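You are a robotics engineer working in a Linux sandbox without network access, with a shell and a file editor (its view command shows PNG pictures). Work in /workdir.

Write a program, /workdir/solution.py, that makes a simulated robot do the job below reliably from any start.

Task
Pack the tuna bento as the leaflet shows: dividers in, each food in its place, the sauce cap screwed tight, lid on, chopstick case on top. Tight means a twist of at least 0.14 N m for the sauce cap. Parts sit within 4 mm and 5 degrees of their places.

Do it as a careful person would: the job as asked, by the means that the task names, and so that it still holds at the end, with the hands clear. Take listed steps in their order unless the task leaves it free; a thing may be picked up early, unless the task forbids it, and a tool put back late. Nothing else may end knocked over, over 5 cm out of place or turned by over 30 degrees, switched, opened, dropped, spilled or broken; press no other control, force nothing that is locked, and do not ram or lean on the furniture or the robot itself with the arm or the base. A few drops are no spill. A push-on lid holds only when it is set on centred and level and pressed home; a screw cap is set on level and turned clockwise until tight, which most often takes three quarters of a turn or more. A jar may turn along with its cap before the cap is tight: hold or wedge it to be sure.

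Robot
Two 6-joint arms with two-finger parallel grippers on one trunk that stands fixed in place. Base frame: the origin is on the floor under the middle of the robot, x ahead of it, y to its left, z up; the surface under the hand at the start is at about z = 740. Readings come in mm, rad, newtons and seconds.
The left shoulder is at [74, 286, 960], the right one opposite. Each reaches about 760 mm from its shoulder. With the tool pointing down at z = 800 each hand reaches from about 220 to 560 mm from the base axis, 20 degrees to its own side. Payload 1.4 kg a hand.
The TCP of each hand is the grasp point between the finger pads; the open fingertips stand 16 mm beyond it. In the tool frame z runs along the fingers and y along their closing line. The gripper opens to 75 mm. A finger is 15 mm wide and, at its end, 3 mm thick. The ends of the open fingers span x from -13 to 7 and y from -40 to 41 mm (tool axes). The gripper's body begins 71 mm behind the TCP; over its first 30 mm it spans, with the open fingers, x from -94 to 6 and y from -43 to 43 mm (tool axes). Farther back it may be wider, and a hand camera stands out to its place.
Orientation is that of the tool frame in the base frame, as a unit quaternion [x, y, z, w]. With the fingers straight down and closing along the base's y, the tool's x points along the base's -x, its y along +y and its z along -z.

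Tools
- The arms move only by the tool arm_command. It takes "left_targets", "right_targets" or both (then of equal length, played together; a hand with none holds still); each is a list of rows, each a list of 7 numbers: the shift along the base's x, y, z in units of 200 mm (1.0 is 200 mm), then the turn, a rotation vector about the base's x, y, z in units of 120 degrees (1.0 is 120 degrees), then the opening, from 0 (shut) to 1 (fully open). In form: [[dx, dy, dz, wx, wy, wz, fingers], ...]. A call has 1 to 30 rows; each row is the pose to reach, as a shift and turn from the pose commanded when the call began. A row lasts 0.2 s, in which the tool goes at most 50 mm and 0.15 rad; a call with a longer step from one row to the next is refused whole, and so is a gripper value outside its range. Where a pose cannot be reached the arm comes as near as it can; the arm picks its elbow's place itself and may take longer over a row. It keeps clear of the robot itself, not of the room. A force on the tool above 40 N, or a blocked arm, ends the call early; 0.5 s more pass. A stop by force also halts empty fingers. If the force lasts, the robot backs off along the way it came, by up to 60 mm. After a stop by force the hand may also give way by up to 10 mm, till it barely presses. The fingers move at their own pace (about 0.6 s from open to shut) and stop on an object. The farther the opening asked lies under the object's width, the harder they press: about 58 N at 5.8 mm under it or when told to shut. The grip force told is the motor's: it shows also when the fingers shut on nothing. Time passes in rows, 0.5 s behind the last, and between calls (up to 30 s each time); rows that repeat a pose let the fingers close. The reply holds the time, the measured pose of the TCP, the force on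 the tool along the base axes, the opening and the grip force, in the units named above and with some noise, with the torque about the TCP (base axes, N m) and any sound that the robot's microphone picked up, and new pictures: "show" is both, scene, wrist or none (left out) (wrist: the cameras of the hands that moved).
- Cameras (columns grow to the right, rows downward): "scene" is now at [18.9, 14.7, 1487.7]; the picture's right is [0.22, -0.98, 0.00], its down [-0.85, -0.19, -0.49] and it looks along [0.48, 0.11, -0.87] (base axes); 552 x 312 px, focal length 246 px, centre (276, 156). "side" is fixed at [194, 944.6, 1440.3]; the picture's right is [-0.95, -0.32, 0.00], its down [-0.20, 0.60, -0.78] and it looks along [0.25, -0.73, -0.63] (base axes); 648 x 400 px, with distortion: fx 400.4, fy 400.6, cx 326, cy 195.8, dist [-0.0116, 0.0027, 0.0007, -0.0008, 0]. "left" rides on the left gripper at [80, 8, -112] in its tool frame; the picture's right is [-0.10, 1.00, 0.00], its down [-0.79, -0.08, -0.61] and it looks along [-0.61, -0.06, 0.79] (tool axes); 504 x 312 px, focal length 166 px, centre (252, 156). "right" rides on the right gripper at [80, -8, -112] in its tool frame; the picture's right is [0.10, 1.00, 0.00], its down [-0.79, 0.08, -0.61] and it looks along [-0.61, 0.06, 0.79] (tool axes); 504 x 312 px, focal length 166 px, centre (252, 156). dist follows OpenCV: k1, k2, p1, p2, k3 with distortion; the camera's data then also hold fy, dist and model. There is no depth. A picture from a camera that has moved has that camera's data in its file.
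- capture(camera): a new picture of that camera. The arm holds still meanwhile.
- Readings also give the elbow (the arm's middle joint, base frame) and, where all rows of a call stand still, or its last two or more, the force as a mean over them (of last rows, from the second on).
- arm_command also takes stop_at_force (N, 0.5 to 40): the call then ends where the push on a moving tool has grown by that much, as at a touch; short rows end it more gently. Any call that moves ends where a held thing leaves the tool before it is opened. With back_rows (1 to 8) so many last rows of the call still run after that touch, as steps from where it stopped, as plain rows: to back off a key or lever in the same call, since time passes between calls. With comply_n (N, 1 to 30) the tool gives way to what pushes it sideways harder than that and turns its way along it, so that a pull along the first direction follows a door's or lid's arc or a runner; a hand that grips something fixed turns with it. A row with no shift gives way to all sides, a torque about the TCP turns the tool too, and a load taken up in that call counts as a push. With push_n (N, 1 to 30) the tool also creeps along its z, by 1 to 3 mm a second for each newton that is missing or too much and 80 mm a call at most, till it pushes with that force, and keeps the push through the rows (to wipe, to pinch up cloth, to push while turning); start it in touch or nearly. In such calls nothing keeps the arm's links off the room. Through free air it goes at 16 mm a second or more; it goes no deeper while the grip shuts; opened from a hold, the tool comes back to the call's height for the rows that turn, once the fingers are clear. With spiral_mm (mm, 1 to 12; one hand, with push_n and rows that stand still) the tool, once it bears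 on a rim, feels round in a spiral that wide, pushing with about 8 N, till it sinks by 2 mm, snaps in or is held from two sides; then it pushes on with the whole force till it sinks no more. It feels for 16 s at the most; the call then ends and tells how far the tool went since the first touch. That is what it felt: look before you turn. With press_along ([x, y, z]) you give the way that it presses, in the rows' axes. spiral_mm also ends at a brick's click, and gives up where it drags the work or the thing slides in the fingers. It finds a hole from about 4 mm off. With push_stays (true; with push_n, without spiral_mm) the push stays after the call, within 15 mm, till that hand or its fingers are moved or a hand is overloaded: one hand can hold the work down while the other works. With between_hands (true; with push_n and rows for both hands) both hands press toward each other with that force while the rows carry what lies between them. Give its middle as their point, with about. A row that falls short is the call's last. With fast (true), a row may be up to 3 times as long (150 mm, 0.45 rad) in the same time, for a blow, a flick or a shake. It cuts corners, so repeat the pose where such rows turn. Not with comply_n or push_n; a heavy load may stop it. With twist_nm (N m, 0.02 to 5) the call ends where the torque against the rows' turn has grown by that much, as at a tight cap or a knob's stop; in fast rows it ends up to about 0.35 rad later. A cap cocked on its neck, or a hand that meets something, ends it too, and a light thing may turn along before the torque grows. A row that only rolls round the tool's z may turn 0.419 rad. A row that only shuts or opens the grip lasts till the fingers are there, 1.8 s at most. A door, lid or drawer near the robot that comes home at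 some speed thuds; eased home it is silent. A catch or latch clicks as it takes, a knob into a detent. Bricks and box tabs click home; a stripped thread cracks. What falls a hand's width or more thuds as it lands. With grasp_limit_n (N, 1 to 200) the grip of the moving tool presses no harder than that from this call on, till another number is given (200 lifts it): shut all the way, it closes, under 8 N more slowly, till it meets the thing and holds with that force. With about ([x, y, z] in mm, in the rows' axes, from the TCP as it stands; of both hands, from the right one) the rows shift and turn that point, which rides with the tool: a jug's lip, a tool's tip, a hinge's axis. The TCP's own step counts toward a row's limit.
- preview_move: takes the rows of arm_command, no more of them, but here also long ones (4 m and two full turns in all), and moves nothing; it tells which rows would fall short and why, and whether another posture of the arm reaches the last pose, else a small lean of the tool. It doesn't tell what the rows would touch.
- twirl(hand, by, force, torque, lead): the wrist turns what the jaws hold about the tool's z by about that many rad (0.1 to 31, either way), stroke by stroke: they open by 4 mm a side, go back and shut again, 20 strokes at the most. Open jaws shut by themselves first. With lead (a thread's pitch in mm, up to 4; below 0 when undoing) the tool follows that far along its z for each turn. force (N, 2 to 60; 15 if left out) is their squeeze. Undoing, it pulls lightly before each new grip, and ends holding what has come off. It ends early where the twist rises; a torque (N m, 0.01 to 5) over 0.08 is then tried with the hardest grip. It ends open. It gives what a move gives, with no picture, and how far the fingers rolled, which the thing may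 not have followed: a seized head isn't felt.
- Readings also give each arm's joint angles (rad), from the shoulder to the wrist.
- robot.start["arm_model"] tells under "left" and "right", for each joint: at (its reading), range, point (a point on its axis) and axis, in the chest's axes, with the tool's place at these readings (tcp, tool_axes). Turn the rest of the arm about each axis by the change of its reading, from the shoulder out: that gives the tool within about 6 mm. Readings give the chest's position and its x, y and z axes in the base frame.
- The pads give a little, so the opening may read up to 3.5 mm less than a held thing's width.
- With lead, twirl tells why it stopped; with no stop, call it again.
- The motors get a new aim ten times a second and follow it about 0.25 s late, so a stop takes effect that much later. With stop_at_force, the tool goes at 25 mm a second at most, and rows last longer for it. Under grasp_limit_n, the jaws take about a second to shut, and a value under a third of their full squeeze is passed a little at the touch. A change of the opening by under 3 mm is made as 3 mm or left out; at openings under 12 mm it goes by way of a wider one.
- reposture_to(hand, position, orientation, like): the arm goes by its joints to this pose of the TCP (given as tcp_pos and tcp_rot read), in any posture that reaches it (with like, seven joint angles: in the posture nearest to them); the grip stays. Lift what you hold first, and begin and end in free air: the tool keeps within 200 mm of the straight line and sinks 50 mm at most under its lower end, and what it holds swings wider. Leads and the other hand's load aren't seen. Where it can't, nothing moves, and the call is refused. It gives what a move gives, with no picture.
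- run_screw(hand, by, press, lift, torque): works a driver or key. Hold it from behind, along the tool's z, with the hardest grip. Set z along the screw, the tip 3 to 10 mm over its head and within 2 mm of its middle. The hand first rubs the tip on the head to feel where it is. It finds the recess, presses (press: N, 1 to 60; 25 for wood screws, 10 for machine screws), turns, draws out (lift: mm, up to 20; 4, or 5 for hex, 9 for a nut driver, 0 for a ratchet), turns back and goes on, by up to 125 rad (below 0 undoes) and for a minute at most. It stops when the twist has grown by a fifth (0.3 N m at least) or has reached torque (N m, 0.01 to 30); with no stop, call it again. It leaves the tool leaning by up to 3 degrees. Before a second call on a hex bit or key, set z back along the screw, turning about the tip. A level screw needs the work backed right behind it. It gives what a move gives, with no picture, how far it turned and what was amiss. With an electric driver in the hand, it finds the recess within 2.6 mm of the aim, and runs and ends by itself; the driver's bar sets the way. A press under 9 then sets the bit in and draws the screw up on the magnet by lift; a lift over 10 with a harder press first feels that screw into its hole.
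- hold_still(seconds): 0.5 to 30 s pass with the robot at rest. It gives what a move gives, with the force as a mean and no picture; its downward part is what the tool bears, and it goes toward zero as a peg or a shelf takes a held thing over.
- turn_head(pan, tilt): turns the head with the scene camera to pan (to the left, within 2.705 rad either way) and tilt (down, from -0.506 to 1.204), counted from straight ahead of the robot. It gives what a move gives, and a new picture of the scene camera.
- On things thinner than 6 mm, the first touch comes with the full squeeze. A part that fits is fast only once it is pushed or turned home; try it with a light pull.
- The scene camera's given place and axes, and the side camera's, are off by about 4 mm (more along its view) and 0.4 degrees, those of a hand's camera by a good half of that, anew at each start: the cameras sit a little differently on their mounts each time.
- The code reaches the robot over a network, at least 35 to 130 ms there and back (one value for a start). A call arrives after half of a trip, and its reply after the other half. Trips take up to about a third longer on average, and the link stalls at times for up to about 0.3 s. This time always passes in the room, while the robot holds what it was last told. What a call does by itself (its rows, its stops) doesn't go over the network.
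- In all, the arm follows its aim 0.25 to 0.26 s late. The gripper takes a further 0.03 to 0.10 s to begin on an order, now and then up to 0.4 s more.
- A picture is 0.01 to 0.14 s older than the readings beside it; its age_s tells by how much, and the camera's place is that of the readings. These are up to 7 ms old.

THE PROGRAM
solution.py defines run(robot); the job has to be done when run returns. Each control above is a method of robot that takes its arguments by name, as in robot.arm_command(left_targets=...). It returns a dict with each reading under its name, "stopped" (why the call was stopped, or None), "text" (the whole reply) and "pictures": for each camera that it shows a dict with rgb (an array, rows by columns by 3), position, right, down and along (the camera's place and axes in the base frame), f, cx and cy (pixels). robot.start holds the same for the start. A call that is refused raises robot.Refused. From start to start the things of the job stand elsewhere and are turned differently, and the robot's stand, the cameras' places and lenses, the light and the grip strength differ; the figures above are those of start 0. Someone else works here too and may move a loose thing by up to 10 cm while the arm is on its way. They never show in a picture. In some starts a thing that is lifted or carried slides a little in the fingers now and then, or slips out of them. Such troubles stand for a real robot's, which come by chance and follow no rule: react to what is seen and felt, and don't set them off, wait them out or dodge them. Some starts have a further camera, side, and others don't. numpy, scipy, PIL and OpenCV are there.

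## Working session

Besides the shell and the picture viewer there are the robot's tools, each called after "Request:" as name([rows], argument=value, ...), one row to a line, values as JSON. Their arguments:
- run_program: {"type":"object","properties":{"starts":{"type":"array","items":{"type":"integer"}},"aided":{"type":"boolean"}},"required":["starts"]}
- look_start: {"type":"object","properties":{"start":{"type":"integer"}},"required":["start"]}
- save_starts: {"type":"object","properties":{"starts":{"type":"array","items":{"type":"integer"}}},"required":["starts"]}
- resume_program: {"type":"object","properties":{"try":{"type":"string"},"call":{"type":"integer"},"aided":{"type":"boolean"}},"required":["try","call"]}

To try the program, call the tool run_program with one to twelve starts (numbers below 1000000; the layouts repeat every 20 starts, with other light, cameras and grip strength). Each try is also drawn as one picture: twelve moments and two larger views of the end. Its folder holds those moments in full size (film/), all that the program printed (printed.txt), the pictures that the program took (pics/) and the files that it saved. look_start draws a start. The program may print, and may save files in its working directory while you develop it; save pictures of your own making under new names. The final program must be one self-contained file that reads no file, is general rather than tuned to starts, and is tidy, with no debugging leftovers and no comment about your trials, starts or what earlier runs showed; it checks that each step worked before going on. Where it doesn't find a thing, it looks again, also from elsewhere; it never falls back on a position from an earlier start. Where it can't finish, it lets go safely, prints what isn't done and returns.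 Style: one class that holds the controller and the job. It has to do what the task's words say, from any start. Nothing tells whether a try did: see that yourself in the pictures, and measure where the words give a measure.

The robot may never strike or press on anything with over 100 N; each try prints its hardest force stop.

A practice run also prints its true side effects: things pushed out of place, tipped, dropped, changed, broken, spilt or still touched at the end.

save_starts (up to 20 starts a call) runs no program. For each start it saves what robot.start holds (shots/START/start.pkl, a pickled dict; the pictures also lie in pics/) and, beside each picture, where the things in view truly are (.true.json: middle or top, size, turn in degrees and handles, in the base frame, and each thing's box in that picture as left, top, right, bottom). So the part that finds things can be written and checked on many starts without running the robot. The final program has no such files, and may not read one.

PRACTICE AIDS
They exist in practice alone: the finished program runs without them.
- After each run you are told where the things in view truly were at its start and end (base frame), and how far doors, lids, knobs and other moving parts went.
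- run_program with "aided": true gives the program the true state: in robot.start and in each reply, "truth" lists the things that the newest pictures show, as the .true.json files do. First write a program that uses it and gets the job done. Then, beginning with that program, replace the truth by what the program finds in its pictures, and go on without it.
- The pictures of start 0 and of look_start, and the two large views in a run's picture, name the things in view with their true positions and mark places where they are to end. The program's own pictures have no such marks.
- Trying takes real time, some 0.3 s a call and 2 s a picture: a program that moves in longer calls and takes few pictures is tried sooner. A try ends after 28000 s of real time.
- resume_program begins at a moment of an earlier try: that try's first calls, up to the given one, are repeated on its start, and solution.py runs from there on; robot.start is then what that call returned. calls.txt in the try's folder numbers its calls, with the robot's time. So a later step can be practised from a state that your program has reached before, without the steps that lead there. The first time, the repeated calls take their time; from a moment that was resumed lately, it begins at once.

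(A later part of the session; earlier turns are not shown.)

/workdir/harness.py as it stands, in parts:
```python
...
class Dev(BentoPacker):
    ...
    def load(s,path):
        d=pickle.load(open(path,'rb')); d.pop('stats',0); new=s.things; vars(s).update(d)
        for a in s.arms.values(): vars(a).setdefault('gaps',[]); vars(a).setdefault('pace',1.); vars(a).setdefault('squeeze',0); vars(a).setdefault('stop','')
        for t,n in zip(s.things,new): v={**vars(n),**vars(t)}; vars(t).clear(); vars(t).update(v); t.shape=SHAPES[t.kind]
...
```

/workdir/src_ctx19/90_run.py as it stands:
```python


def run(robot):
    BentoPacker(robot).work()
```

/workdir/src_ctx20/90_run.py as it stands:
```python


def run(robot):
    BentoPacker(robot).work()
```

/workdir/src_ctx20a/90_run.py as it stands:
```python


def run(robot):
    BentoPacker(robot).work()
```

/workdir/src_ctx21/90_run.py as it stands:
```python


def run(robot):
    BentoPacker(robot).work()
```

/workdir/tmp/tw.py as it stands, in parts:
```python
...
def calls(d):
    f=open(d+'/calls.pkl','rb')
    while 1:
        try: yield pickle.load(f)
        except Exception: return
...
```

```bash
cd /workdir && sed -n 1,73p src/30_plan.py; sed -n '/def stand(/,/def attempt/p' src/40_job.py | head -150; python - <<'E'
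import pickle,numpy as np
f=open('runs/081_start795/calls.pkl','rb'); C=[]
try:
    while 1: C.append(pickle.load(f))
except Exception: pass
for n,name,kw,r in C[679:]:
    print(n,name,len(kw.get('left_targets',[])),r.get('left_tcp_pos'),r.get('left_joint angles'))
E
```

```text
    # ------------------------------------------------------------ keeping clear

    def solids(self, without=(), floor=True, room=True):
        solids = self.fixtures + self.floors * floor if room else []
        for thing in self.known(without):
            if thing.holder not in SIDE and not (thing.holder == 'box' and self.box in without):
                pose, shape = self.where(thing), thing.shape
                corner = 0 if shape.period else shape.half[0]
                solids += [(pose @ shift(*middle), half, corner) for middle, half in [*shape.boxes, *shape.panes]]
        return solids

    def clearance(self, tools, balls, without=(), floor=True):
        return (distances(carry(tools, balls[:, :3]), self.solids(without, floor)) - balls[:, 3]).min(-1)

    def held(self, hand):
        return next((thing for thing in self.things if thing.holder == hand), None)

    def bulk(self, hand, opening):
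        """Balls for the hand with what it holds."""
        thing, balls = self.held(hand), hand_points(opening, 8)
        if thing is None:
            balls = np.r_[balls, hand_points(opening / 3, 12)[:-len(BODY_POINTS)]]
        else:
            load = carry(thing.pose, corner_points(thing.shape))
            balls = np.r_[balls, np.c_[load, np.full(len(load), 12 * (thing is self.box))]]
        return balls

    def rough_joints(self, hand, tools):
        errors = self.arms[hand].errors
        return inverse(hand, tools) - errors[:6] - errors[6:12] * [0, 10, 5, 1, 0, 0]

    def awkwardness(self, hand, tools):
        """How near these poses are to the ends of the arm's reach; infinite beyond them."""
        q = self.rough_joints(hand, tools)
        margin = joint_margin(q)
        return np.where(margin > 0.07, (0.3 - margin).clip(0) * 4 + stretch(q), np.inf)

    def route(self, hand, goal, balls, margin):
        """Joint angles to pass on the way to these, so that the hand keeps clear; None if there are none."""
        arm = self.arms[hand]
        ends = np.array([arm.goal, goal])
        tools = true_tool(hand, ends, 0, arm.errors)
        room = np.minimum(self.clearance(tools, balls), margin)
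        inward = unit([60, 300 * SIDE[hand]] - tools[:, :2, 3])
        ways = [ends]
        for rise, pull in sorted(zip(*grid([0, 20, 45, 75, 110, 160, 220], [0, 40, 100, 170])), key=sum):
            raised = shift(*(pull * inward).T, tools[:, 2, 3].max() + rise - tools[:, 2, 3]) @ tools
            above = np.clip(self.joints_for(hand, raised), JOINT_LOW + 0.05, JOINT_HIGH - 0.05)
            ways.append(np.r_[ends[:1], above, ends[1:]])
        for way in ways:
            path = np.vstack([np.linspace(a, b, int((abs(b - a) * JOINT_LEVER).sum() / 15) + 2)
                              for a, b in zip(way, way[1:])])
            gone = np.r_[0, np.cumsum(norm(np.diff(path, axis=0) * JOINT_LEVER, axis=1))]
            needed = np.minimum(np.minimum(room[0] + 0.15 * gone, room[1] + 0.15 * (gone[-1] - gone)), margin) - 2
            if (self.clearance(true_tool(hand, path, 0, arm.errors), balls) > needed).all():
                return way[1:]
        return None

    def travel(self, hand, goal, opening=None):
        """Takes the arm to these joint angles through free air."""
        arm = self.arms[hand]
        for _ in range(3):
            if arm.command is None:
                self.regain_command(hand)
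            width = arm.width if self.held(hand) else max(arm.width, opening or 0)
            way = self.route(hand, goal, self.bulk(hand, width), arm.margin)
            if way is None:
                return False
            pace, opening = (0.6, None) if self.held(hand) else (1.0, opening)
            if self.follow(hand, self.sweep(hand, way, pace), opening):
                return True
        return False

    def stand(self, thing):
        """Moves a small thing to the board near the left hand: upright if that can be done, else half way there or
        as it lies.  Returns whether a hand could take it."""
        upward = lambda: resting_frame(thing.shape, self.where(thing))[:3, 2]
        aims = [(np.eye(3)[2], False, 0)] + [(np.eye(3)[0], False, 0)] * bool(upward()[2] < -0.5)
        best, bound = None, 22
        for up, rough, extra in aims + [(upward(), True, 1 if upward()[2] > 0.5 else 6)]:
            goals = self.stands(thing, up)
            for hand in SIDE if bound > 4 or not rough else ():
                way = self.plan(hand, thing, goals, rough, bound - extra)
                if way is not None:
                    best, bound = (way, up), way.cost + extra
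        if best is not None:
            way, up = best
            unsure = thing.kind == 'tuna' and abs(upward()[2]) < 0.5
            self.pick(thing, way)
            ways = [self.plan(way.hand, thing, self.stands(thing, each)) for each in (up, upward())]
            self.set_down(way.hand, (ways[0] or ways[1] or way).goal)
            if unsure:
                thing.doubtful = thing.tumbled = True
        return best is not None

    def stage(self, thing):
        """Brings a small thing within easy reach, or else a neighbour that is in the hand's way.
        If neither can be taken, the hands may from now on go closer to the leaflet."""
        apart = lambda other: norm((self.where(other) - self.where(thing))[:3, 3])
        loose = [other for other in self.known([thing]) if other.shape.small and not other.seated and apart(other) < 80]
        if not any(self.stand(each) for each in [thing] + sorted(loose, key=apart)):
            thing.doubtful = thing.holder not in SIDE
            self.fixtures[0] = (self.leaflet[0] @ shift(12), *self.leaflet[1:])
            raise RuntimeError(f'no hand can take the {thing.kind}')

    def unload(self, hand):
        """Puts down what the hand holds at a free spot, or else where it was taken."""
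        thing = self.held(hand)
        if thing is None or thing.shape.small and self.stand(thing):
            return
        way = None
        if not (thing.shape.small or thing is self.box or hand == 'right' or fallen(thing.kind, self.where(thing))):
            poses, costs = self.sidings(thing, [])
            way = self.plan(hand, thing, either_way(poses, costs))
        self.set_down(hand, thing.origin if way is None else way.goal)

    def shove(self, thing, poses, costs):
        """Carries a large thing to one of these poses."""
        goals = either_way(poses, costs)
        way = self.plan('left', thing, goals, True)
        if way is None:
            thing.doubtful = thing.holder not in SIDE
            raise RuntimeError(f'the {thing.kind} cannot be moved')
        self.pick(thing, way)
        self.set_down('left', (self.plan('left', thing, goals) or way).goal)

    def raise_fallen(self, divider):
        """A fallen divider can only be taken by its edges.  The right hand does that and hands it over, for which
        the tool's y has to point to the divider's top.  If need be, the left hand first lays it ready."""
        pose = self.where(divider)
        if divider.holder != 'right':
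            goals = lambda grip: (pose[None], np.inf if grip.held[2, 1] < 0 else 0)
            way = self.plan('right', divider, goals, bound=3 + 3 * divider.tries)
            if way is None:
                divider.tries += 1
                poses, costs = self.sidings(divider, [])
                poses, costs = np.r_[poses, poses @ turn(2, np.pi)] @ shift(z=-14.5), np.r_[costs, costs]
                tools = poses @ shift(62, 0, np.array([[14], [70]])) @ FLIP
                costs = 3 * costs + self.awkwardness('right', tools).sum(0).clip(0, 20)
                lying = turn(2, np.arctan2(*pose[:2, 2])) @ shift(*-pose[:3, 3]) @ pose
                return self.shove(divider, poses @ shift(z=abs(pose[2, :3]) @ divider.shape.half - 2.5) @ lying, costs)
            self.pick(divider, way)
        return self.hand_over(divider)

    def hand_over(self, divider):
        """The right hand holds the divider out about upright; the left takes it from above by its other half."""
        anchors, figures = handles(divider.kind, np.eye(4))
        pose = min(grip_poses(anchors, figures, np.zeros((len(anchors), 5)))[0],
                   key=lambda pose: (pose @ CAMERA_MOUNT['left'])[0, 3] * inv(divider.pose)[0, 3])
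        x, y, yaw, roll = grid(np.arange(270, 451, 30), np.arange(-90, 151, 30), np.arange(36) * np.pi / 18,
                               [-0.35, 0, 0.35])
        spots = shift(x, y, BOARD_Z + 150) @ turn(2, yaw) @ turn(0, roll)
        costs = abs(roll) + 2 * self.in_box(carry(spots, corner_points(divider.shape, 60))).any(1)
        for back in (0, 100):
            costs += self.awkwardness('left', backed(spots @ pose, back))
            costs += self.awkwardness('right', spots @ inv(divider.pose) @ shift(z=-0.6 * back))
        if np.isinf(costs.min()):
            self.unload('right')
            raise RuntimeError(f'the {divider.kind} cannot be handed over')
        spot = spots[np.argmin(costs)]
        self.reach('right', spot @ inv(divider.pose))
        self.reach('left', backed(spot @ pose, 100), 25)
        self.loosen(divider, 2, 2, 0.02, 0.02)
        grip = SimpleNamespace(pose=pose, held=pose, width=5, opening=25)
        try:
            self.take(divider, SimpleNamespace(hand='left', grip=grip))
        except RuntimeError:
            self.withdraw('left', 90)
            raise
        self.fingers('right', 55)
        self.slide('right', self.tool('right') @ shift(z=-60))
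        self.withdraw('left', 40)
        self.arms['left'].lifted = self.tool('left')
        self.loosen(divider, 3, 2, 0.04, 0.01)
        self.look_at_load('left')

    def place_box(self):
        """One step towards having the box where the left hand reaches all of it; True once it is there."""
        self.unload('left')
        self.clear_doubts([self.box, self.lid, self.case])
        poses = self.flat_poses(self.box, np.arange(-150, 360, 15))
        poses = np.r_[[self.where(self.box)], poses[norm(poses[:, :2, 3] - [60, 300], axis=1) < 490]]
        points, movable = self.footprint(self.box, poses), [self.lid, self.case]
        room = distances(points, self.solids([self.box] + movable, floor=False)).min(1)
        in_way = np.array([distances(points, [(self.where(thing), thing.shape.half, 0)]).min(1) < 10
                           for thing in movable])
        costs = self.box_costs(poses) + (self.beyond_board(points).max(1) + 5).clip(0) / 12
        costs[0], in_way[:, 0] = costs[0] - 1.2 + 20 * (tilt_of(poses[0]) > 2.2 * DEG), False
        costs[1:] += (np.where(room > 22, (35 - room).clip(0) / 15, np.inf) + [1.0, 0.6] @ in_way)[1:]
        options = []
        for k in np.argsort(costs)[:25]:
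            if all(costs[k] < option[0] for option in options):
                extra, taken = self.clearing(poses[k], [thing for thing, hit in zip(movable, in_way[:, k]) if hit])
                options.append((costs[k] + 0.4 * extra, k, taken))
        _, best, taken = min(options, key=lambda option: option[0])
        if len(taken) > 1:
            thing, _ = taken.pop(1)
            self.shove(thing, *self.sidings(thing, taken))
        elif best:
            good = (costs < costs[best] + 0.5) & ~in_way.any(0) & (np.arange(len(poses)) > 0)
            self.shove(self.box, poses[good], 3 * (costs[good] - costs[best]))
        self.box_cost = self.box_costs(poses[best][None])[0]
        return not best

    def drag_box(self):
        """Slides the box with its contents back into easier reach, if there is a free way."""
        box, start = self.box, self.where(self.box)
        x, y, yaw = grid(np.arange(-120, 121, 15), np.arange(-120, 121, 15), np.arange(-4, 5) * 0.2)
        on_way = lambda share, k: shift(share * x[k], share * y[k]) @ start @ turn(2, share * yaw[k])
        poses, solids = on_way(1, slice(None)), self.solids([box], floor=False)
        costs = self.box_costs(poses) + (self.beyond_board(self.footprint(box, poses)).max(1) + 5).clip(0) / 12
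        costs += 0.004 * np.hypot(x, y) + 0.5 * abs(yaw)
        now = self.box_costs(start[None])[0]
        some = np.flatnonzero(costs < now - 0.5)
        needed = min(distances(self.footprint(box, start), solids).min() - 1, 12)
        for share in (1, 0.75, 0.5, 0.25):
            some = some[distances(self.footprint(box, on_way(share, some)), solids).min(1) > needed]
        way = self.plan('left', box, lambda grip: (poses[some], 3 * costs[some]), True) if len(some) else None
        if way is not None:
            self.take(box, way)
            self.slide('left', self.over('left', way.goal, None, 1), 30)
            self.leave('left', way.goal)
        self.box_cost = self.box_costs(self.where(box)[None])[0]
679 arm_command 3 [695.7, 23.6, 772.8] [0.424, 1.349, 0.0, 0.759, 0.084, 1.494, -0.534]
680 arm_command 7 [675.8, 8.9, 817.2] [0.464, 1.194, 0.0, 0.885, 0.12, 1.532, -0.508]
681 arm_command 30 [429.1, -18.3, 806.1] [0.81, 0.995, 0.0, 1.052, 0.993, 2.068, 0.944]
682 arm_command 27 [382.6, -16.3, 832.8] [0.956, 1.112, 0.0, 0.808, 1.511, 2.32, 1.607]
683 reposture_to 0 [384.5, -20.0, 833.2] [0.956, 1.114, 0.0, 0.799, 1.501, 2.32, 1.607]
684 arm_command 13 [389.0, -23.3, 828.8] [0.955, 1.154, 0.0, 0.737, 1.52, 2.32, 1.597]
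685 reposture_to 0 [389.8, -26.2, 828.9] [0.955, 1.154, 0.0, 0.733, 1.51, 2.32, 1.597]
686 arm_command 12 [394.5, -31.3, 823.9] [0.953, 1.192, 0.0, 0.675, 1.515, 2.321, 1.59]
687 reposture_to 0 [396.5, -35.2, 823.6] [0.955, 1.194, 0.0, 0.672, 1.501, 2.321, 1.59]
688 arm_command 7 [402.2, -43.9, 878.6] [0.96, 1.012, 0.0, 0.789, 1.431, 2.334, 1.618]
```

```bash
cd /workdir && sed -n 16,135p src/35_hands.py; grep -n "def fetch" -A42 src/40_job.py | cut -d- -f2-; grep -n "def over" -A8 src/*.py | cut -d- -f3-
```

```text
    # ------------------------------------------------------------ choosing grips and spots

    def crowding(self, tools, widths, thing):
        """How hard it is for the open hand to get to these poses round the thing, and the best openings for it.
        A tuna slice on its side hardly shows against wood, so the hand opens wider for it."""
        faint = thing.kind == 'tuna' and tilt_of(self.where(thing)) > 1
        slack, balls = np.array([[1.5], [4], [7], [10], [14.5]])[:5 if faint else 4], hand_points(0)
        openings = np.minimum(widths + 2 * slack + np.zeros(len(tools)), 75)
        ways = backed(tools, np.array([0, 8, 20, 36])[:, None, None])
        gaps = (distances(carry(ways, opened(balls, openings)), self.solids([thing])) - balls[:, 3]).min(0)
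        costs = (0.3 * (5 - gaps.min(-1)).clip(0) + 0.4 * (2.5 - gaps.min(-1)).clip(0)
                 + 0.12 * (15 - gaps[..., -len(BODY_POINTS):].min(-1)).clip(0))
        costs = np.where(np.minimum.accumulate(gaps.min(-1)) > 0.5, costs + 0.08 * (slack[-1] - slack), np.inf)[1:]
        return costs.min(0), openings[1 + costs.argmin(0), np.arange(len(tools))]

    def rough_draws(self, hand, thing, anchors, figures):
        """Seeks grips that come at the thing askew, for where it lies at the end of the arm's reach."""
        low = np.array([-0.85, -0.42, -0.55, -1, 0] if thing.shape.small else [-0.7, 0, -0.26, 0, 0])
        high = np.array([1.25, 0.42, 0.55, 1, 1] if thing.shape.small else [0.9, 0, 0.26, 0, 0])
        rows, draws = self.rng.integers(len(anchors), size=4000), self.rng.uniform(low, high, (4000, 5))
        pose, balls, solids = self.where(thing), hand_points(0, 30), self.solids([thing])
        for step in (0.15, 0.1, 0.06, 0.04, 0.025, 0.015, 0.01):
            poses, _, costs = grip_poses(anchors[rows], figures[rows], draws)
            tools = pose @ poses
            q = self.rough_joints(hand, tools)
            short = norm((forward(hand, inverse(hand, tools)) - tools)[:, :3, 3], axis=1)
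            points = carry(tools, opened(balls, figures[rows, 0] + 14))
            gap, margin = (distances(points, solids) - balls[:, 3]).min(1), joint_margin(q)
            costs += 0.5 * short + stretch(q) + 4 * (0.3 - margin).clip(0) + 50 * (0.12 - margin).clip(0)
            costs += 0.4 * (5 - gap).clip(0) + (2.5 - gap).clip(0)
            best = np.argsort(costs)[:100]
            rows, draws = np.tile(rows[best], 15), np.tile(draws[best], (15, 1))
            draws[100:] = (draws[100:] + step * (high - low) * self.rng.standard_normal((1400, 5))).clip(low, high)
        return rows[:300], draws[:300]

    def grips(self, hand, thing, rough):
        """The grips that this hand can take on the thing, about in the order of their cost."""
        if thing.holder in SIDE:
            if thing.holder == hand:
                yield SimpleNamespace(held=inv(thing.pose), width=self.arms[hand].width, least=0, cost=0)
            return
        pose = self.where(thing)
        anchors, figures = handles(thing.kind, pose)
        rows, pitch = grid(np.arange(len(anchors)), PITCHES)
        draws = np.c_[pitch, np.zeros((len(rows), 4))]
        if rough:
            rows, draws = map(np.concatenate, zip((rows, draws), self.rough_draws(hand, thing, anchors, figures)))
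        poses, held, least = grip_poses(anchors[rows], figures[rows], draws)
        least += self.awkwardness(hand, pose @ poses) + 2.5 * thing.ambiguous * (figures[rows, 0] > 40)
        least[np.isinf(self.awkwardness(hand, backed(pose @ poses, HOVER)))] = np.inf
        for failed in thing.shunned:
            least += 1.5 * (norm(untwist(inv(failed) @ pose @ poses) / [20, 20, 20, 0.5, 0.5, 0.5], axis=1) < 1)
        order = np.argsort(least)[:np.isfinite(least).sum()]
        for first in range(0, len(order), 50):
            some = order[first:first + 50]
            widths = figures[rows[some], 0] + 3 * np.rint(5 * abs(draws[some, 1]))
            costs, openings = self.crowding(pose @ poses[some], widths, thing)
            costs[joint_margin(self.joints_for(hand, pose @ poses[some])) < 0.01] = np.inf
            for k, cost, opening in zip(some, costs, openings):
                if np.isfinite(cost):
                    yield SimpleNamespace(pose=poses[k], held=held[k], width=figures[rows[k], 0], opening=opening,
                                          least=least[k], cost=least[k] + cost)

    def plan(self, hand, thing, goals, rough=False, bound=np.inf):
        """The cheapest way to take the thing and set it down at one of the poses that goals(grip) offers."""
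        best, worst = None, 50 if thing.holder == hand and not thing.shape.small else np.inf
        for grip in islice(self.grips(hand, thing, rough), 600):
            if grip.least >= bound:
                break
            poses, costs = goals(grip)
            tools = poses @ grip.held
            costs = costs + grip.cost + self.awkwardness(hand, tools)
            some = np.argsort(costs)[:min(8, (costs < bound).sum())]
            if len(some):
                costs = (costs[some] + self.crowding(tools[some], grip.width, thing)[0].clip(0, worst)
                         + 0.3 * self.awkwardness(hand, shift(z=HOVER) @ tools[some]))
                if costs.min() < bound:
                    bound = costs.min()
                    best = SimpleNamespace(hand=hand, grip=grip, goal=poses[some[costs.argmin()]], cost=bound)
        return best

    def seats(self, thing):
        """The goals that put the thing in its place in the box.  The cap also has to be turned there."""
        poses = self.where(self.box) @ thing.place @ turn(2, np.arange(0, 2 * np.pi, thing.shape.period or np.pi / 12))
        free, rate = (0.11, 35) if thing.kind in CAPPED else (0.3 if thing.shape.period else 0.15, 8)

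        def goals(grip):
            cramped = thing is self.cap and max(14 - (self.awkwardness('left', poses @ grip.held) < 1).sum(), 0)
            return poses, rate * max(tilt_of(grip.held @ FLIP) - free, 0) + 0.45 * cramped

        return goals

    def stands(self, thing, up):
        """The goals that stand a small thing on the board for the left hand, with this axis of it upward.
        Chance has a say once such a move has been of no use."""
        spots = carry(self.board, np.c_[tuple(grid(np.arange(-138, 139, 12), np.arange(-410, 411, 12), [5]))])
        room = distances(spots + [0, 0, 6], self.solids([thing], floor=False))
        costs = (norm(spots[:, :2] - [60, 300], axis=1) - 400).clip(0) / 60 + (48 - room).clip(0) / 8
        costs += (55 - distances(spots, [(self.where(self.box), self.box.shape.half + 20, 0)])).clip(0) / 10
        costs += (self.beyond_board(spots) + 60).clip(0) / 30
        costs = np.where(room > 32, costs, np.inf)
        if thing.holder != 'left':
            costs += (norm(spots[:, :2] - [60, -300], axis=1) - 440).clip(0) / 80
        chosen = []
        while len(chosen) < 14 and np.isfinite(costs.min()):
            chosen.append(np.r_[spots[costs.argmin()], costs.min()])
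            costs[norm(spots - chosen[-1][:3], axis=1) < 35] = np.inf
        x, y, z, costs = np.reshape(chosen, (-1, 4)).T[..., None]
        heading, incline, pitch = grid(np.arange(18) * np.pi / 9, [0, -0.3, 0.3][:3 if thing.ambiguous else 1], PITCHES)
        tools, corners = turn(2, heading) @ turn(0, incline) @ turn(1, pitch) @ FLIP, corner_points(thing.shape)
        costs = costs + abs(incline) + (thing.tries > 1) * self.rng.uniform(0, 3, (len(costs), len(tools)))

        def goals(grip):
            turns = tools @ inv(grip.held)
            turns[:, :3, 3] = 0
            lean = np.arccos((turns[:, 2, :3] @ up).clip(-1, 1))
            some = lean < np.where(incline, 0.15, 0.42)
            poses = shift(x, y, z - carry(turns[some], corners)[..., 2].min(1)) @ turns[some]
            return poses.reshape(-1, 4, 4), (costs + 6 * lean)[:, some].ravel()

524:    def fetch(self, thing):
        """Takes the thing with the left hand, fit for its place; or else brings it nearer and returns None.
        One that has failed to go in twice is put down and taken anew."""
        for hand in SIDE:
            if self.held(hand) is not thing or thing.misses > 1:
                self.unload(hand)
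        self.clear_doubts([self.box, thing])
        strayed = self.box.shape.lined and self.box_costs(self.where(self.box)[None])[0] > self.box_cost + 1.5
        if strayed and (thing.shape.small or thing.holder != 'left'):
            self.unload('left')
            return self.drag_box()
        if thing in self.dividers and (thing.holder == 'right' or fallen(thing.kind, self.where(thing))):
            return self.raise_fallen(thing)
        bound = (2.5 if thing is self.lid else 5) + 3 * max(thing.tries - thing.shape.small, 0)
        way = self.plan('left', thing, self.seats(thing), not thing.shape.small, bound)
        thing.tries += way is None
        if way is not None and not thing.ambiguous:
            self.pick(thing, way)
            thing.tries = 0
            return inv(self.where(self.box)) @ (self.plan('left', thing, self.seats(thing)) or way).goal
        if thing.shape.small:
            self.stage(thing)
        elif thing.holder == 'left' or thing not in self.dividers:
            self.shove(thing, *self.sidings(thing, []))
        else:
            thing.doubtful = thing.tumbled = thing.tries > 2
        return None

    def fill(self):
        """One step for the first of the things packed so far that isn't in its place; True once they all are."""
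        self.clear_doubts([self.box] + self.packed)
        thing = next((thing for thing in self.packed if not self.sits(thing)), None)
        if thing in self.dividers and self.box.kind == 'divided box':
            self.square_up(thing)
            return False
        loose = thing and thing.holder == 'box' and not thing.ambiguous and (thing.shape.small or thing is self.case)
        if loose and (self.misfit(thing) < [7, 4, 10]).all():
            self.unload('left')
            self.inspect([thing])
        goal = self.fetch(thing) if thing and not self.sits(thing) else None
        if goal is not None:
            fit = {'long divider': self.slot_in, 'short divider': self.slot_in,
                   'lid': self.press_on, 'case': self.lay_on}
src/35_hands.py:390:    def over(self, hand, goal, holder, up):
        """The tool's pose that holds its load this far over a goal, given in the holder's frame."""
        return self.frame(holder) @ shift(z=up) @ goal @ inv(self.held(hand).pose)

    def release(self, hand, goal, holder, sideways):
        """Lets go of the load, which is taken to come to rest level at about the goal, and draws back."""
        thing, arm = self.held(hand), self.arms[hand]
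        cost, opening = self.crowding(self.tool(hand)[None] @ shift(z=-2), arm.width, thing)
        goal, size = self.frame(holder) @ goal, thing.shape.half.max()

src/40_job.py:12:    def overhead(self, thing):
        """The tool's pose that has the camera straight over the thing, and shows it and most of the box."""
        heading, pitch, height = grid(np.arange(24) * np.pi / 12, [0.15, 0.35], [222, 250])
        tools = (shift(*self.where(thing)[:2, 3], BOARD_Z + height + 20 * (thing is self.case))
                 @ turn(2, heading) @ turn(1, pitch) @ FLIP @ shift(*-CAMERA_MOUNT['left'][:3, 3]))
        rim = carry(self.where(self.box), corner_points(self.box.shape, 20))
        shows = in_sight('left', tools, rim[rim[:, 2] > BOARD_Z + 30]).mean(1)
        if thing is self.case:
            shows += 2 * in_sight('left', tools, carry(self.where(thing), corner_points(thing.shape, 60))).all(1)
```

```bash
cd /workdir && sed -n '/def leave/,$p' src/35_hands.py; grep -n "def pick" -A22 src/35_hands.py | cut -d- -f2-; grep -n "def resting_frame" -A12 src/*.py | cut -d- -f3-; grep -n "stands(" src/*.py | cut -c1-150; grep -n "cracked\|PICK roll\|noted roll" runs/081_start795/log.txt | head -3
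```

```text
    def leave(self, hand, goal):
        """Lets go of the load on the board or the table, and sees that it stays there."""
        thing = self.held(hand)
        self.release(hand, goal, None, 4)
        if not thing.shape.small:
            pose = self.where(thing)
            self.assume(thing, *self.resting(thing, pose, levelled(thing.shape, pose)[1])[0])
        thing.doubtful = thing.tumbled = not self.confirm(self.picture(hand), thing)

376:    def pick(self, thing, way):
        if thing.holder != way.hand:
            self.take(thing, way)
            self.withdraw(way.hand, HOVER + 25 * (thing is self.box))
            self.arms[way.hand].lifted = self.tool(way.hand)
            if not self.obscure(thing, way.hand):
                self.look_at_load(way.hand)

    def look_at_load(self, hand, needed=()):
        """Things may slide in the fingers on the way: sees anew how the held one lies."""
        thing = self.held(hand)
        self.cov[np.ix_(thing.rows, thing.rows)] += self.arms[hand].sliding
        return self.look(hand, needed, [thing])

    def over(self, hand, goal, holder, up):
        """The tool's pose that holds its load this far over a goal, given in the holder's frame."""
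        return self.frame(holder) @ shift(z=up) @ goal @ inv(self.held(hand).pose)

    def release(self, hand, goal, holder, sideways):
        """Lets go of the load, which is taken to come to rest level at about the goal, and draws back."""
        thing, arm = self.held(hand), self.arms[hand]
        cost, opening = self.crowding(self.tool(hand)[None] @ shift(z=-2), arm.width, thing)
        goal, size = self.frame(holder) @ goal, thing.shape.half.max()
src/18_grips.py:37:def resting_frame(shape, pose):
    """The turn, in a thing's own frame, whose z is the axis that points most nearly up."""
    up = pose[2, :3]
    if abs(up[2]) > norm(up[:2]):
        return turn(1, np.pi * (up[2] < 0))
    heading = np.arctan2(up[1], up[0])
    return turn(2, np.round(heading / (np.pi / 2)) * np.pi / 2 if shape.period else heading) @ turn(1, np.pi / 2)


def levelled(shape, pose):
    """The pose set level on its lowest side, with the middle at z = 0, and the middle's height over that side."""
    rest = resting_frame(shape, pose)
    level = shift(*pose[:2, 3]) @ turn(2, yaw_of(pose @ rest)) @ inv(rest)
src/35_hands.py:108:    def stands(self, thing, up):
src/40_job.py:347:            goals = self.stands(thing, up)
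src/40_job.py:356:            ways = [self.plan(way.hand, thing, self.stands(thing, each)) for each in (up, upward())]
```

```bash
cd /workdir && ls src && wc -l src/* && cat build.sh && cat tmp/ed.py && grep -n "def tighten" -A75 src/*.py | head -150
```

```text
00_head.py
05_arm.py
10_shapes.py
15_vision.py
16_room.py
17_match.py
18_grips.py
20_class.py
25_track.py
27_find.py
30_plan.py
35_hands.py
40_job.py
90_run.py
    75 src/00_head.py
   108 src/05_arm.py
   163 src/10_shapes.py
   305 src/15_vision.py
    55 src/16_room.py
   106 src/17_match.py
    97 src/18_grips.py
   181 src/20_class.py
   174 src/25_track.py
   308 src/27_find.py
   143 src/30_plan.py
   430 src/35_hands.py
   641 src/40_job.py
     4 src/90_run.py
  2790 total
#!/bin/bash
# ./build.sh            -> final solution.py ; ./build.sh exp/NAME.py -> solution.py with dev harness
cd /workdir; cat src/[0-8]*.py > lib.py
if [ -z "$1" ]; then cat lib.py src/90_run.py > solution.py
elif [ "$1" != lib ]; then (echo "import os; os.environ['OMP_NUM_THREADS']=os.environ['OPENBLAS_NUM_THREADS']='1'"; cat lib.py harness.py "$1") > solution.py; fi
import os; os.chdir('/workdir')
P=lambda p: p if '/' in p or p.endswith('.py') else f'src/{p}.py'
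def sub(path, old, new):
    path=P(path); s=open(path).read(); assert old in s, (path, old[:60]); open(path,'w').write(s.replace(old,new,1))
def between(path, a, b, new):
    path=P(path); s=open(path).read(); i=s.index(a); j=s.index(b,i) if b else len(s); open(path,'w').write(s[:i]+new+s[j:])
src/40_job.py:288:    def tighten(self):
src/40_job.py-289-        """Lifts the pot by its cap; the right hand holds it while the left one twists.  A finger that rubs on the cap
src/40_job.py-290-        resists as well, so the cap counts as tight only when it has borne the twist again in a lower grip."""
src/40_job.py-291-        pot = self.pot
src/40_job.py-292-        if self.fetch(pot) is None:
src/40_job.py-293-            return False
src/40_job.py-294-        self.reach('left', forward('left', SHOWING))
src/40_job.py-295-        self.look_at_load('left')
src/40_job.py-296-        axis = shift(z=-12) @ turn(2, yaw_of(inv(pot.pose) @ FLIP)) @ FLIP
src/40_job.py-297-        body = self.where(pot) @ axis
src/40_job.py-298-        turned = lambda angle: body @ turn(2, angle) @ inv(axis) @ inv(pot.pose)
src/40_job.py-299-        grip = lambda back, lower=0: (self.where(pot) @ axis @ turn(2, -0.9) @ turn(1, -np.pi / 2)
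src/40_job.py-300-                                      @ shift(6 + lower, 0, -9 - back))
src/40_job.py-301-        self.approach('left', turned(-0.8))
src/40_job.py-302-        self.travel('right', self.joints_for('right', grip(130)), 62)
src/40_job.py-303-        try:
src/40_job.py-304-            borne = 0
src/40_job.py-305-            for back, lower in ((60, 0), (30, 0), (0, 0), (0, 3), (0, 6)):
src/40_job.py-306-                self.approach('right', grip(back, lower))
src/40_job.py-307-                self.aim('right', lambda: grip(back, lower), [pot], FINE * (1.3 + back / 30), 2)
src/40_job.py-308-                borne += not back and self.twist_tight(turned, body[:3, 2])
src/40_job.py-309-                if borne == 2:
src/40_job.py-310-                    return True
src/40_job.py-311-            raise RuntimeError('the right hand gets no firm hold of the pot under the cap')
src/40_job.py-312-        finally:
src/40_job.py-313-            self.fingers('right', 62)
src/40_job.py-314-            self.slide('right', self.tool('right') @ shift(z=-130), 90)
src/40_job.py-315-
src/40_job.py-316-    def hold_pot(self):
src/40_job.py-317-        """Closes the right hand gently on the thin pot.  False if it meets the cap, which is wider."""
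src/40_job.py-318-        width = self.fingers('right', 31.3, grasp_limit_n=20)
src/40_job.py-319-        if self.arms['right'].squeeze < 3 and self.fingers('right', 0) < 5:
src/40_job.py-320-            self.cap_came_off()
src/40_job.py-321-        return 32 < width < 35.9
src/40_job.py-322-
src/40_job.py-323-    def twist_tight(self, turned, axis):
src/40_job.py-324-        """Twists stroke by stroke; True once the two wrists feel the full twist, or most of it all through a stroke."""
src/40_job.py-325-        for _ in range(24):
src/40_job.py-326-            held, twists = self.hold_pot(), [0]
src/40_job.py-327-            while held and len(twists) < 11 and twists[-1] < TIGHT:
src/40_job.py-328-                reply = self.follow('left', self.joints_for('left', turned([0.05 * len(twists) - 0.8])))
src/40_job.py-329-                if reply is None:
src/40_job.py-330-                    raise RuntimeError('the left hand was stopped in the twist')
src/40_job.py-331-                twists.append(np.subtract(reply['right_torque'], reply['left_torque']) @ axis / 2)
src/40_job.py-332-            self.fingers('right', 56)
src/40_job.py-333-            self.approach('left', turned(-0.8))
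src/40_job.py-334-            if not held or twists[-1] >= TIGHT or np.median(twists) > 0.75 * TIGHT:
src/40_job.py-335-                return held
src/40_job.py-336-        return False
src/40_job.py-337-
src/40_job.py-338-    # ------------------------------------------------------------ getting things within reach
src/40_job.py-339-
src/40_job.py-340-    def stand(self, thing):
src/40_job.py-341-        """Moves a small thing to the board near the left hand: upright if that can be done, else half way there or
src/40_job.py-342-        as it lies.  Returns whether a hand could take it."""
src/40_job.py-343-        upward = lambda: resting_frame(thing.shape, self.where(thing))[:3, 2]
src/40_job.py-344-        aims = [(np.eye(3)[2], False, 0)] + [(np.eye(3)[0], False, 0)] * bool(upward()[2] < -0.5)
src/40_job.py-345-        best, bound = None, 22
src/40_job.py-346-        for up, rough, extra in aims + [(upward(), True, 1 if upward()[2] > 0.5 else 6)]:
src/40_job.py-347-            goals = self.stands(thing, up)
src/40_job.py-348-            for hand in SIDE if bound > 4 or not rough else ():
src/40_job.py-349-                way = self.plan(hand, thing, goals, rough, bound - extra)
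src/40_job.py-350-                if way is not None:
src/40_job.py-351-                    best, bound = (way, up), way.cost + extra
src/40_job.py-352-        if best is not None:
src/40_job.py-353-            way, up = best
src/40_job.py-354-            unsure = thing.kind == 'tuna' and abs(upward()[2]) < 0.5
src/40_job.py-355-            self.pick(thing, way)
src/40_job.py-356-            ways = [self.plan(way.hand, thing, self.stands(thing, each)) for each in (up, upward())]
src/40_job.py-357-            self.set_down(way.hand, (ways[0] or ways[1] or way).goal)
src/40_job.py-358-            if unsure:
src/40_job.py-359-                thing.doubtful = thing.tumbled = True
src/40_job.py-360-        return best is not None
src/40_job.py-361-
src/40_job.py-362-    def stage(self, thing):
src/40_job.py-363-        """Brings a small thing within easy reach, or else a neighbour that is in the hand's way.
```

```bash
cd /workdir && grep -n "def stands" -A45 src/35_hands.py && sed -n 250,420p src/40_job.py
```

```text
108:    def stands(self, thing, up):
109-        """The goals that stand a small thing on the board for the left hand, with this axis of it upward.
110-        Chance has a say once such a move has been of no use."""
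111-        spots = carry(self.board, np.c_[tuple(grid(np.arange(-138, 139, 12), np.arange(-410, 411, 12), [5]))])
112-        room = distances(spots + [0, 0, 6], self.solids([thing], floor=False))
113-        costs = (norm(spots[:, :2] - [60, 300], axis=1) - 400).clip(0) / 60 + (48 - room).clip(0) / 8
114-        costs += (55 - distances(spots, [(self.where(self.box), self.box.shape.half + 20, 0)])).clip(0) / 10
115-        costs += (self.beyond_board(spots) + 60).clip(0) / 30
116-        costs = np.where(room > 32, costs, np.inf)
117-        if thing.holder != 'left':
118-            costs += (norm(spots[:, :2] - [60, -300], axis=1) - 440).clip(0) / 80
119-        chosen = []
120-        while len(chosen) < 14 and np.isfinite(costs.min()):
121-            chosen.append(np.r_[spots[costs.argmin()], costs.min()])
122-            costs[norm(spots - chosen[-1][:3], axis=1) < 35] = np.inf
123-        x, y, z, costs = np.reshape(chosen, (-1, 4)).T[..., None]
124-        heading, incline, pitch = grid(np.arange(18) * np.pi / 9, [0, -0.3, 0.3][:3 if thing.ambiguous else 1], PITCHES)
125-        tools, corners = turn(2, heading) @ turn(0, incline) @ turn(1, pitch) @ FLIP, corner_points(thing.shape)
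126-        costs = costs + abs(incline) + (thing.tries > 1) * self.rng.uniform(0, 3, (len(costs), len(tools)))
127-
128-        def goals(grip):
129-            turns = tools @ inv(grip.held)
130-            turns[:, :3, 3] = 0
131-            lean = np.arccos((turns[:, 2, :3] @ up).clip(-1, 1))
132-            some = lean < np.where(incline, 0.15, 0.42)
133-            poses = shift(x, y, z - carry(turns[some], corners)[..., 2].min(1)) @ turns[some]
134-            return poses.reshape(-1, 4, 4), (costs + 6 * lean)[:, some].ravel()
135-
136-        return goals
137-
138-    def flat_poses(self, thing, ys):
139-        """Poses in which a large thing lies level with the board, about the left arm."""
140-        x, y, yaw = grid(np.arange(-175, 171, 15), ys, np.arange(12) * np.pi / 12)
141-        return self.board @ shift(x, y, 5 + thing.shape.half[2]) @ turn(2, yaw)
142-
143-    def footprint(self, thing, poses):
144-        x, y, z = thing.shape.half
145-        return carry(poses, np.c_[tuple(grid(np.linspace(-x, x, 13), np.linspace(-y, y, int(y / 10) + 2), [7 - z]))])
146-
147-    def sidings(self, thing, taken, gone=()):
148-        """Poses in which the lid or the case lies safely out of the way, and their costs.  taken holds further
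149-        things with the poses that they are to have; those that are gone don't count where they are now."""
150-        poses = self.flat_poses(thing, np.arange(-150, 640, 15))
151-        far = norm(poses[:, :2, 3] - [60, 300], axis=1)
152-        corners = carry(poses, corner_points(thing.shape, 999))
153-        local, beyond = carry(inv(self.board), corners), self.beyond_board(corners).max(1)
    def close_pot(self):
        """Fetches the cap and turns it onto the pot's thread.  It has caught once the pot comes up with it."""
        cap, pot = self.cap, self.pot
        cap.place = shift(z=19.3) @ pot.place
        if self.fetch(cap) is None:
            return
        arc = self.stroke(cap.place)
        seen = self.sees_pot(arc[0])
        if seen and self.misfit(pot)[0] < 14:
            self.capping = True
            self.turn_down(self.set_on(arc))
        elif self.capping:
            self.reshape_pot('closed pot')
            self.assume(pot, self.where(cap) @ shift(z=-12), self.cov[np.ix_(cap.rows, cap.rows)], 'left')
            cap.pose, cap.holder, cap.ignored = None, None, True
            self.capping = pot.seated = False
            if not seen:
                self.reach('left', self.over('left', shift(z=-12) @ arc[0], 'box', 45))
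                self.turn_down(shift(z=-12) @ arc)
        else:
            pot.doubtful = True

    def cap_came_off(self):
        cap, pot = self.cap, self.pot
        self.assume(cap, self.where(pot) @ shift(z=12), self.cov[np.ix_(pot.rows, pot.rows)], 'left')
        self.reshape_pot('pot')
        self.assume(pot, self.where(self.box) @ pot.place, np.diag(FINE**2), 'box')
        pot.doubtful = pot.tumbled = True
        raise RuntimeError('the pot does not hang on the cap')

    def seal_pot(self):
        """One step towards having the pot in its place with the cap tight; True once it is so."""
        if self.pot.kind == 'closed pot' and not self.tight:
            self.tight = self.tighten()
        elif self.fill() and not self.tight:
            self.close_pot()
        return self.tight and all(map(self.sits, self.packed))

    def tighten(self):
        """Lifts the pot by its cap; the right hand holds it while the left one twists.  A finger that rubs on the cap
        resists as well, so the cap counts as tight only when it has borne the twist again in a lower grip."""
        pot = self.pot
        if self.fetch(pot) is None:
            return False
        self.reach('left', forward('left', SHOWING))
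        self.look_at_load('left')
        axis = shift(z=-12) @ turn(2, yaw_of(inv(pot.pose) @ FLIP)) @ FLIP
        body = self.where(pot) @ axis
        turned = lambda angle: body @ turn(2, angle) @ inv(axis) @ inv(pot.pose)
        grip = lambda back, lower=0: (self.where(pot) @ axis @ turn(2, -0.9) @ turn(1, -np.pi / 2)
                                      @ shift(6 + lower, 0, -9 - back))
        self.approach('left', turned(-0.8))
        self.travel('right', self.joints_for('right', grip(130)), 62)
        try:
            borne = 0
            for back, lower in ((60, 0), (30, 0), (0, 0), (0, 3), (0, 6)):
                self.approach('right', grip(back, lower))
                self.aim('right', lambda: grip(back, lower), [pot], FINE * (1.3 + back / 30), 2)
                borne += not back and self.twist_tight(turned, body[:3, 2])
                if borne == 2:
                    return True
            raise RuntimeError('the right hand gets no firm hold of the pot under the cap')
        finally:
            self.fingers('right', 62)
            self.slide('right', self.tool('right') @ shift(z=-130), 90)

    def hold_pot(self):
        """Closes the right hand gently on the thin pot.  False if it meets the cap, which is wider."""
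        width = self.fingers('right', 31.3, grasp_limit_n=20)
        if self.arms['right'].squeeze < 3 and self.fingers('right', 0) < 5:
            self.cap_came_off()
        return 32 < width < 35.9

    def twist_tight(self, turned, axis):
        """Twists stroke by stroke; True once the two wrists feel the full twist, or most of it all through a stroke."""
        for _ in range(24):
            held, twists = self.hold_pot(), [0]
            while held and len(twists) < 11 and twists[-1] < TIGHT:
                reply = self.follow('left', self.joints_for('left', turned([0.05 * len(twists) - 0.8])))
                if reply is None:
                    raise RuntimeError('the left hand was stopped in the twist')
                twists.append(np.subtract(reply['right_torque'], reply['left_torque']) @ axis / 2)
            self.fingers('right', 56)
            self.approach('left', turned(-0.8))
            if not held or twists[-1] >= TIGHT or np.median(twists) > 0.75 * TIGHT:
                return held
        return False

    # ------------------------------------------------------------ getting things within reach

    def stand(self, thing):
        """Moves a small thing to the board near the left hand: upright if that can be done, else half way there or
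        as it lies.  Returns whether a hand could take it."""
        upward = lambda: resting_frame(thing.shape, self.where(thing))[:3, 2]
        aims = [(np.eye(3)[2], False, 0)] + [(np.eye(3)[0], False, 0)] * bool(upward()[2] < -0.5)
        best, bound = None, 22
        for up, rough, extra in aims + [(upward(), True, 1 if upward()[2] > 0.5 else 6)]:
            goals = self.stands(thing, up)
            for hand in SIDE if bound > 4 or not rough else ():
                way = self.plan(hand, thing, goals, rough, bound - extra)
                if way is not None:
                    best, bound = (way, up), way.cost + extra
        if best is not None:
            way, up = best
            unsure = thing.kind == 'tuna' and abs(upward()[2]) < 0.5
            self.pick(thing, way)
            ways = [self.plan(way.hand, thing, self.stands(thing, each)) for each in (up, upward())]
            self.set_down(way.hand, (ways[0] or ways[1] or way).goal)
            if unsure:
                thing.doubtful = thing.tumbled = True
        return best is not None

    def stage(self, thing):
        """Brings a small thing within easy reach, or else a neighbour that is in the hand's way.
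        If neither can be taken, the hands may from now on go closer to the leaflet."""
        apart = lambda other: norm((self.where(other) - self.where(thing))[:3, 3])
        loose = [other for other in self.known([thing]) if other.shape.small and not other.seated and apart(other) < 80]
        if not any(self.stand(each) for each in [thing] + sorted(loose, key=apart)):
            thing.doubtful = thing.holder not in SIDE
            self.fixtures[0] = (self.leaflet[0] @ shift(12), *self.leaflet[1:])
            raise RuntimeError(f'no hand can take the {thing.kind}')

    def unload(self, hand):
        """Puts down what the hand holds at a free spot, or else where it was taken."""
        thing = self.held(hand)
        if thing is None or thing.shape.small and self.stand(thing):
            return
        way = None
        if not (thing.shape.small or thing is self.box or hand == 'right' or fallen(thing.kind, self.where(thing))):
            poses, costs = self.sidings(thing, [])
            way = self.plan(hand, thing, either_way(poses, costs))
        self.set_down(hand, thing.origin if way is None else way.goal)

    def shove(self, thing, poses, costs):
        """Carries a large thing to one of these poses."""
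        goals = either_way(poses, costs)
        way = self.plan('left', thing, goals, True)
        if way is None:
            thing.doubtful = thing.holder not in SIDE
            raise RuntimeError(f'the {thing.kind} cannot be moved')
        self.pick(thing, way)
        self.set_down('left', (self.plan('left', thing, goals) or way).goal)

    def raise_fallen(self, divider):
        """A fallen divider can only be taken by its edges.  The right hand does that and hands it over, for which
        the tool's y has to point to the divider's top.  If need be, the left hand first lays it ready."""
        pose = self.where(divider)
        if divider.holder != 'right':
            goals = lambda grip: (pose[None], np.inf if grip.held[2, 1] < 0 else 0)
            way = self.plan('right', divider, goals, bound=3 + 3 * divider.tries)
            if way is None:
                divider.tries += 1
                poses, costs = self.sidings(divider, [])
                poses, costs = np.r_[poses, poses @ turn(2, np.pi)] @ shift(z=-14.5), np.r_[costs, costs]
                tools = poses @ shift(62, 0, np.array([[14], [70]])) @ FLIP
                costs = 3 * costs + self.awkwardness('right', tools).sum(0).clip(0, 20)
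                lying = turn(2, np.arctan2(*pose[:2, 2])) @ shift(*-pose[:3, 3]) @ pose
                return self.shove(divider, poses @ shift(z=abs(pose[2, :3]) @ divider.shape.half - 2.5) @ lying, costs)
            self.pick(divider, way)
        return self.hand_over(divider)

    def hand_over(self, divider):
        """The right hand holds the divider out about upright; the left takes it from above by its other half."""
        anchors, figures = handles(divider.kind, np.eye(4))
        pose = min(grip_poses(anchors, figures, np.zeros((len(anchors), 5)))[0],
                   key=lambda pose: (pose @ CAMERA_MOUNT['left'])[0, 3] * inv(divider.pose)[0, 3])
        x, y, yaw, roll = grid(np.arange(270, 451, 30), np.arange(-90, 151, 30), np.arange(36) * np.pi / 18,
                               [-0.35, 0, 0.35])
        spots = shift(x, y, BOARD_Z + 150) @ turn(2, yaw) @ turn(0, roll)
        costs = abs(roll) + 2 * self.in_box(carry(spots, corner_points(divider.shape, 60))).any(1)
        for back in (0, 100):
```

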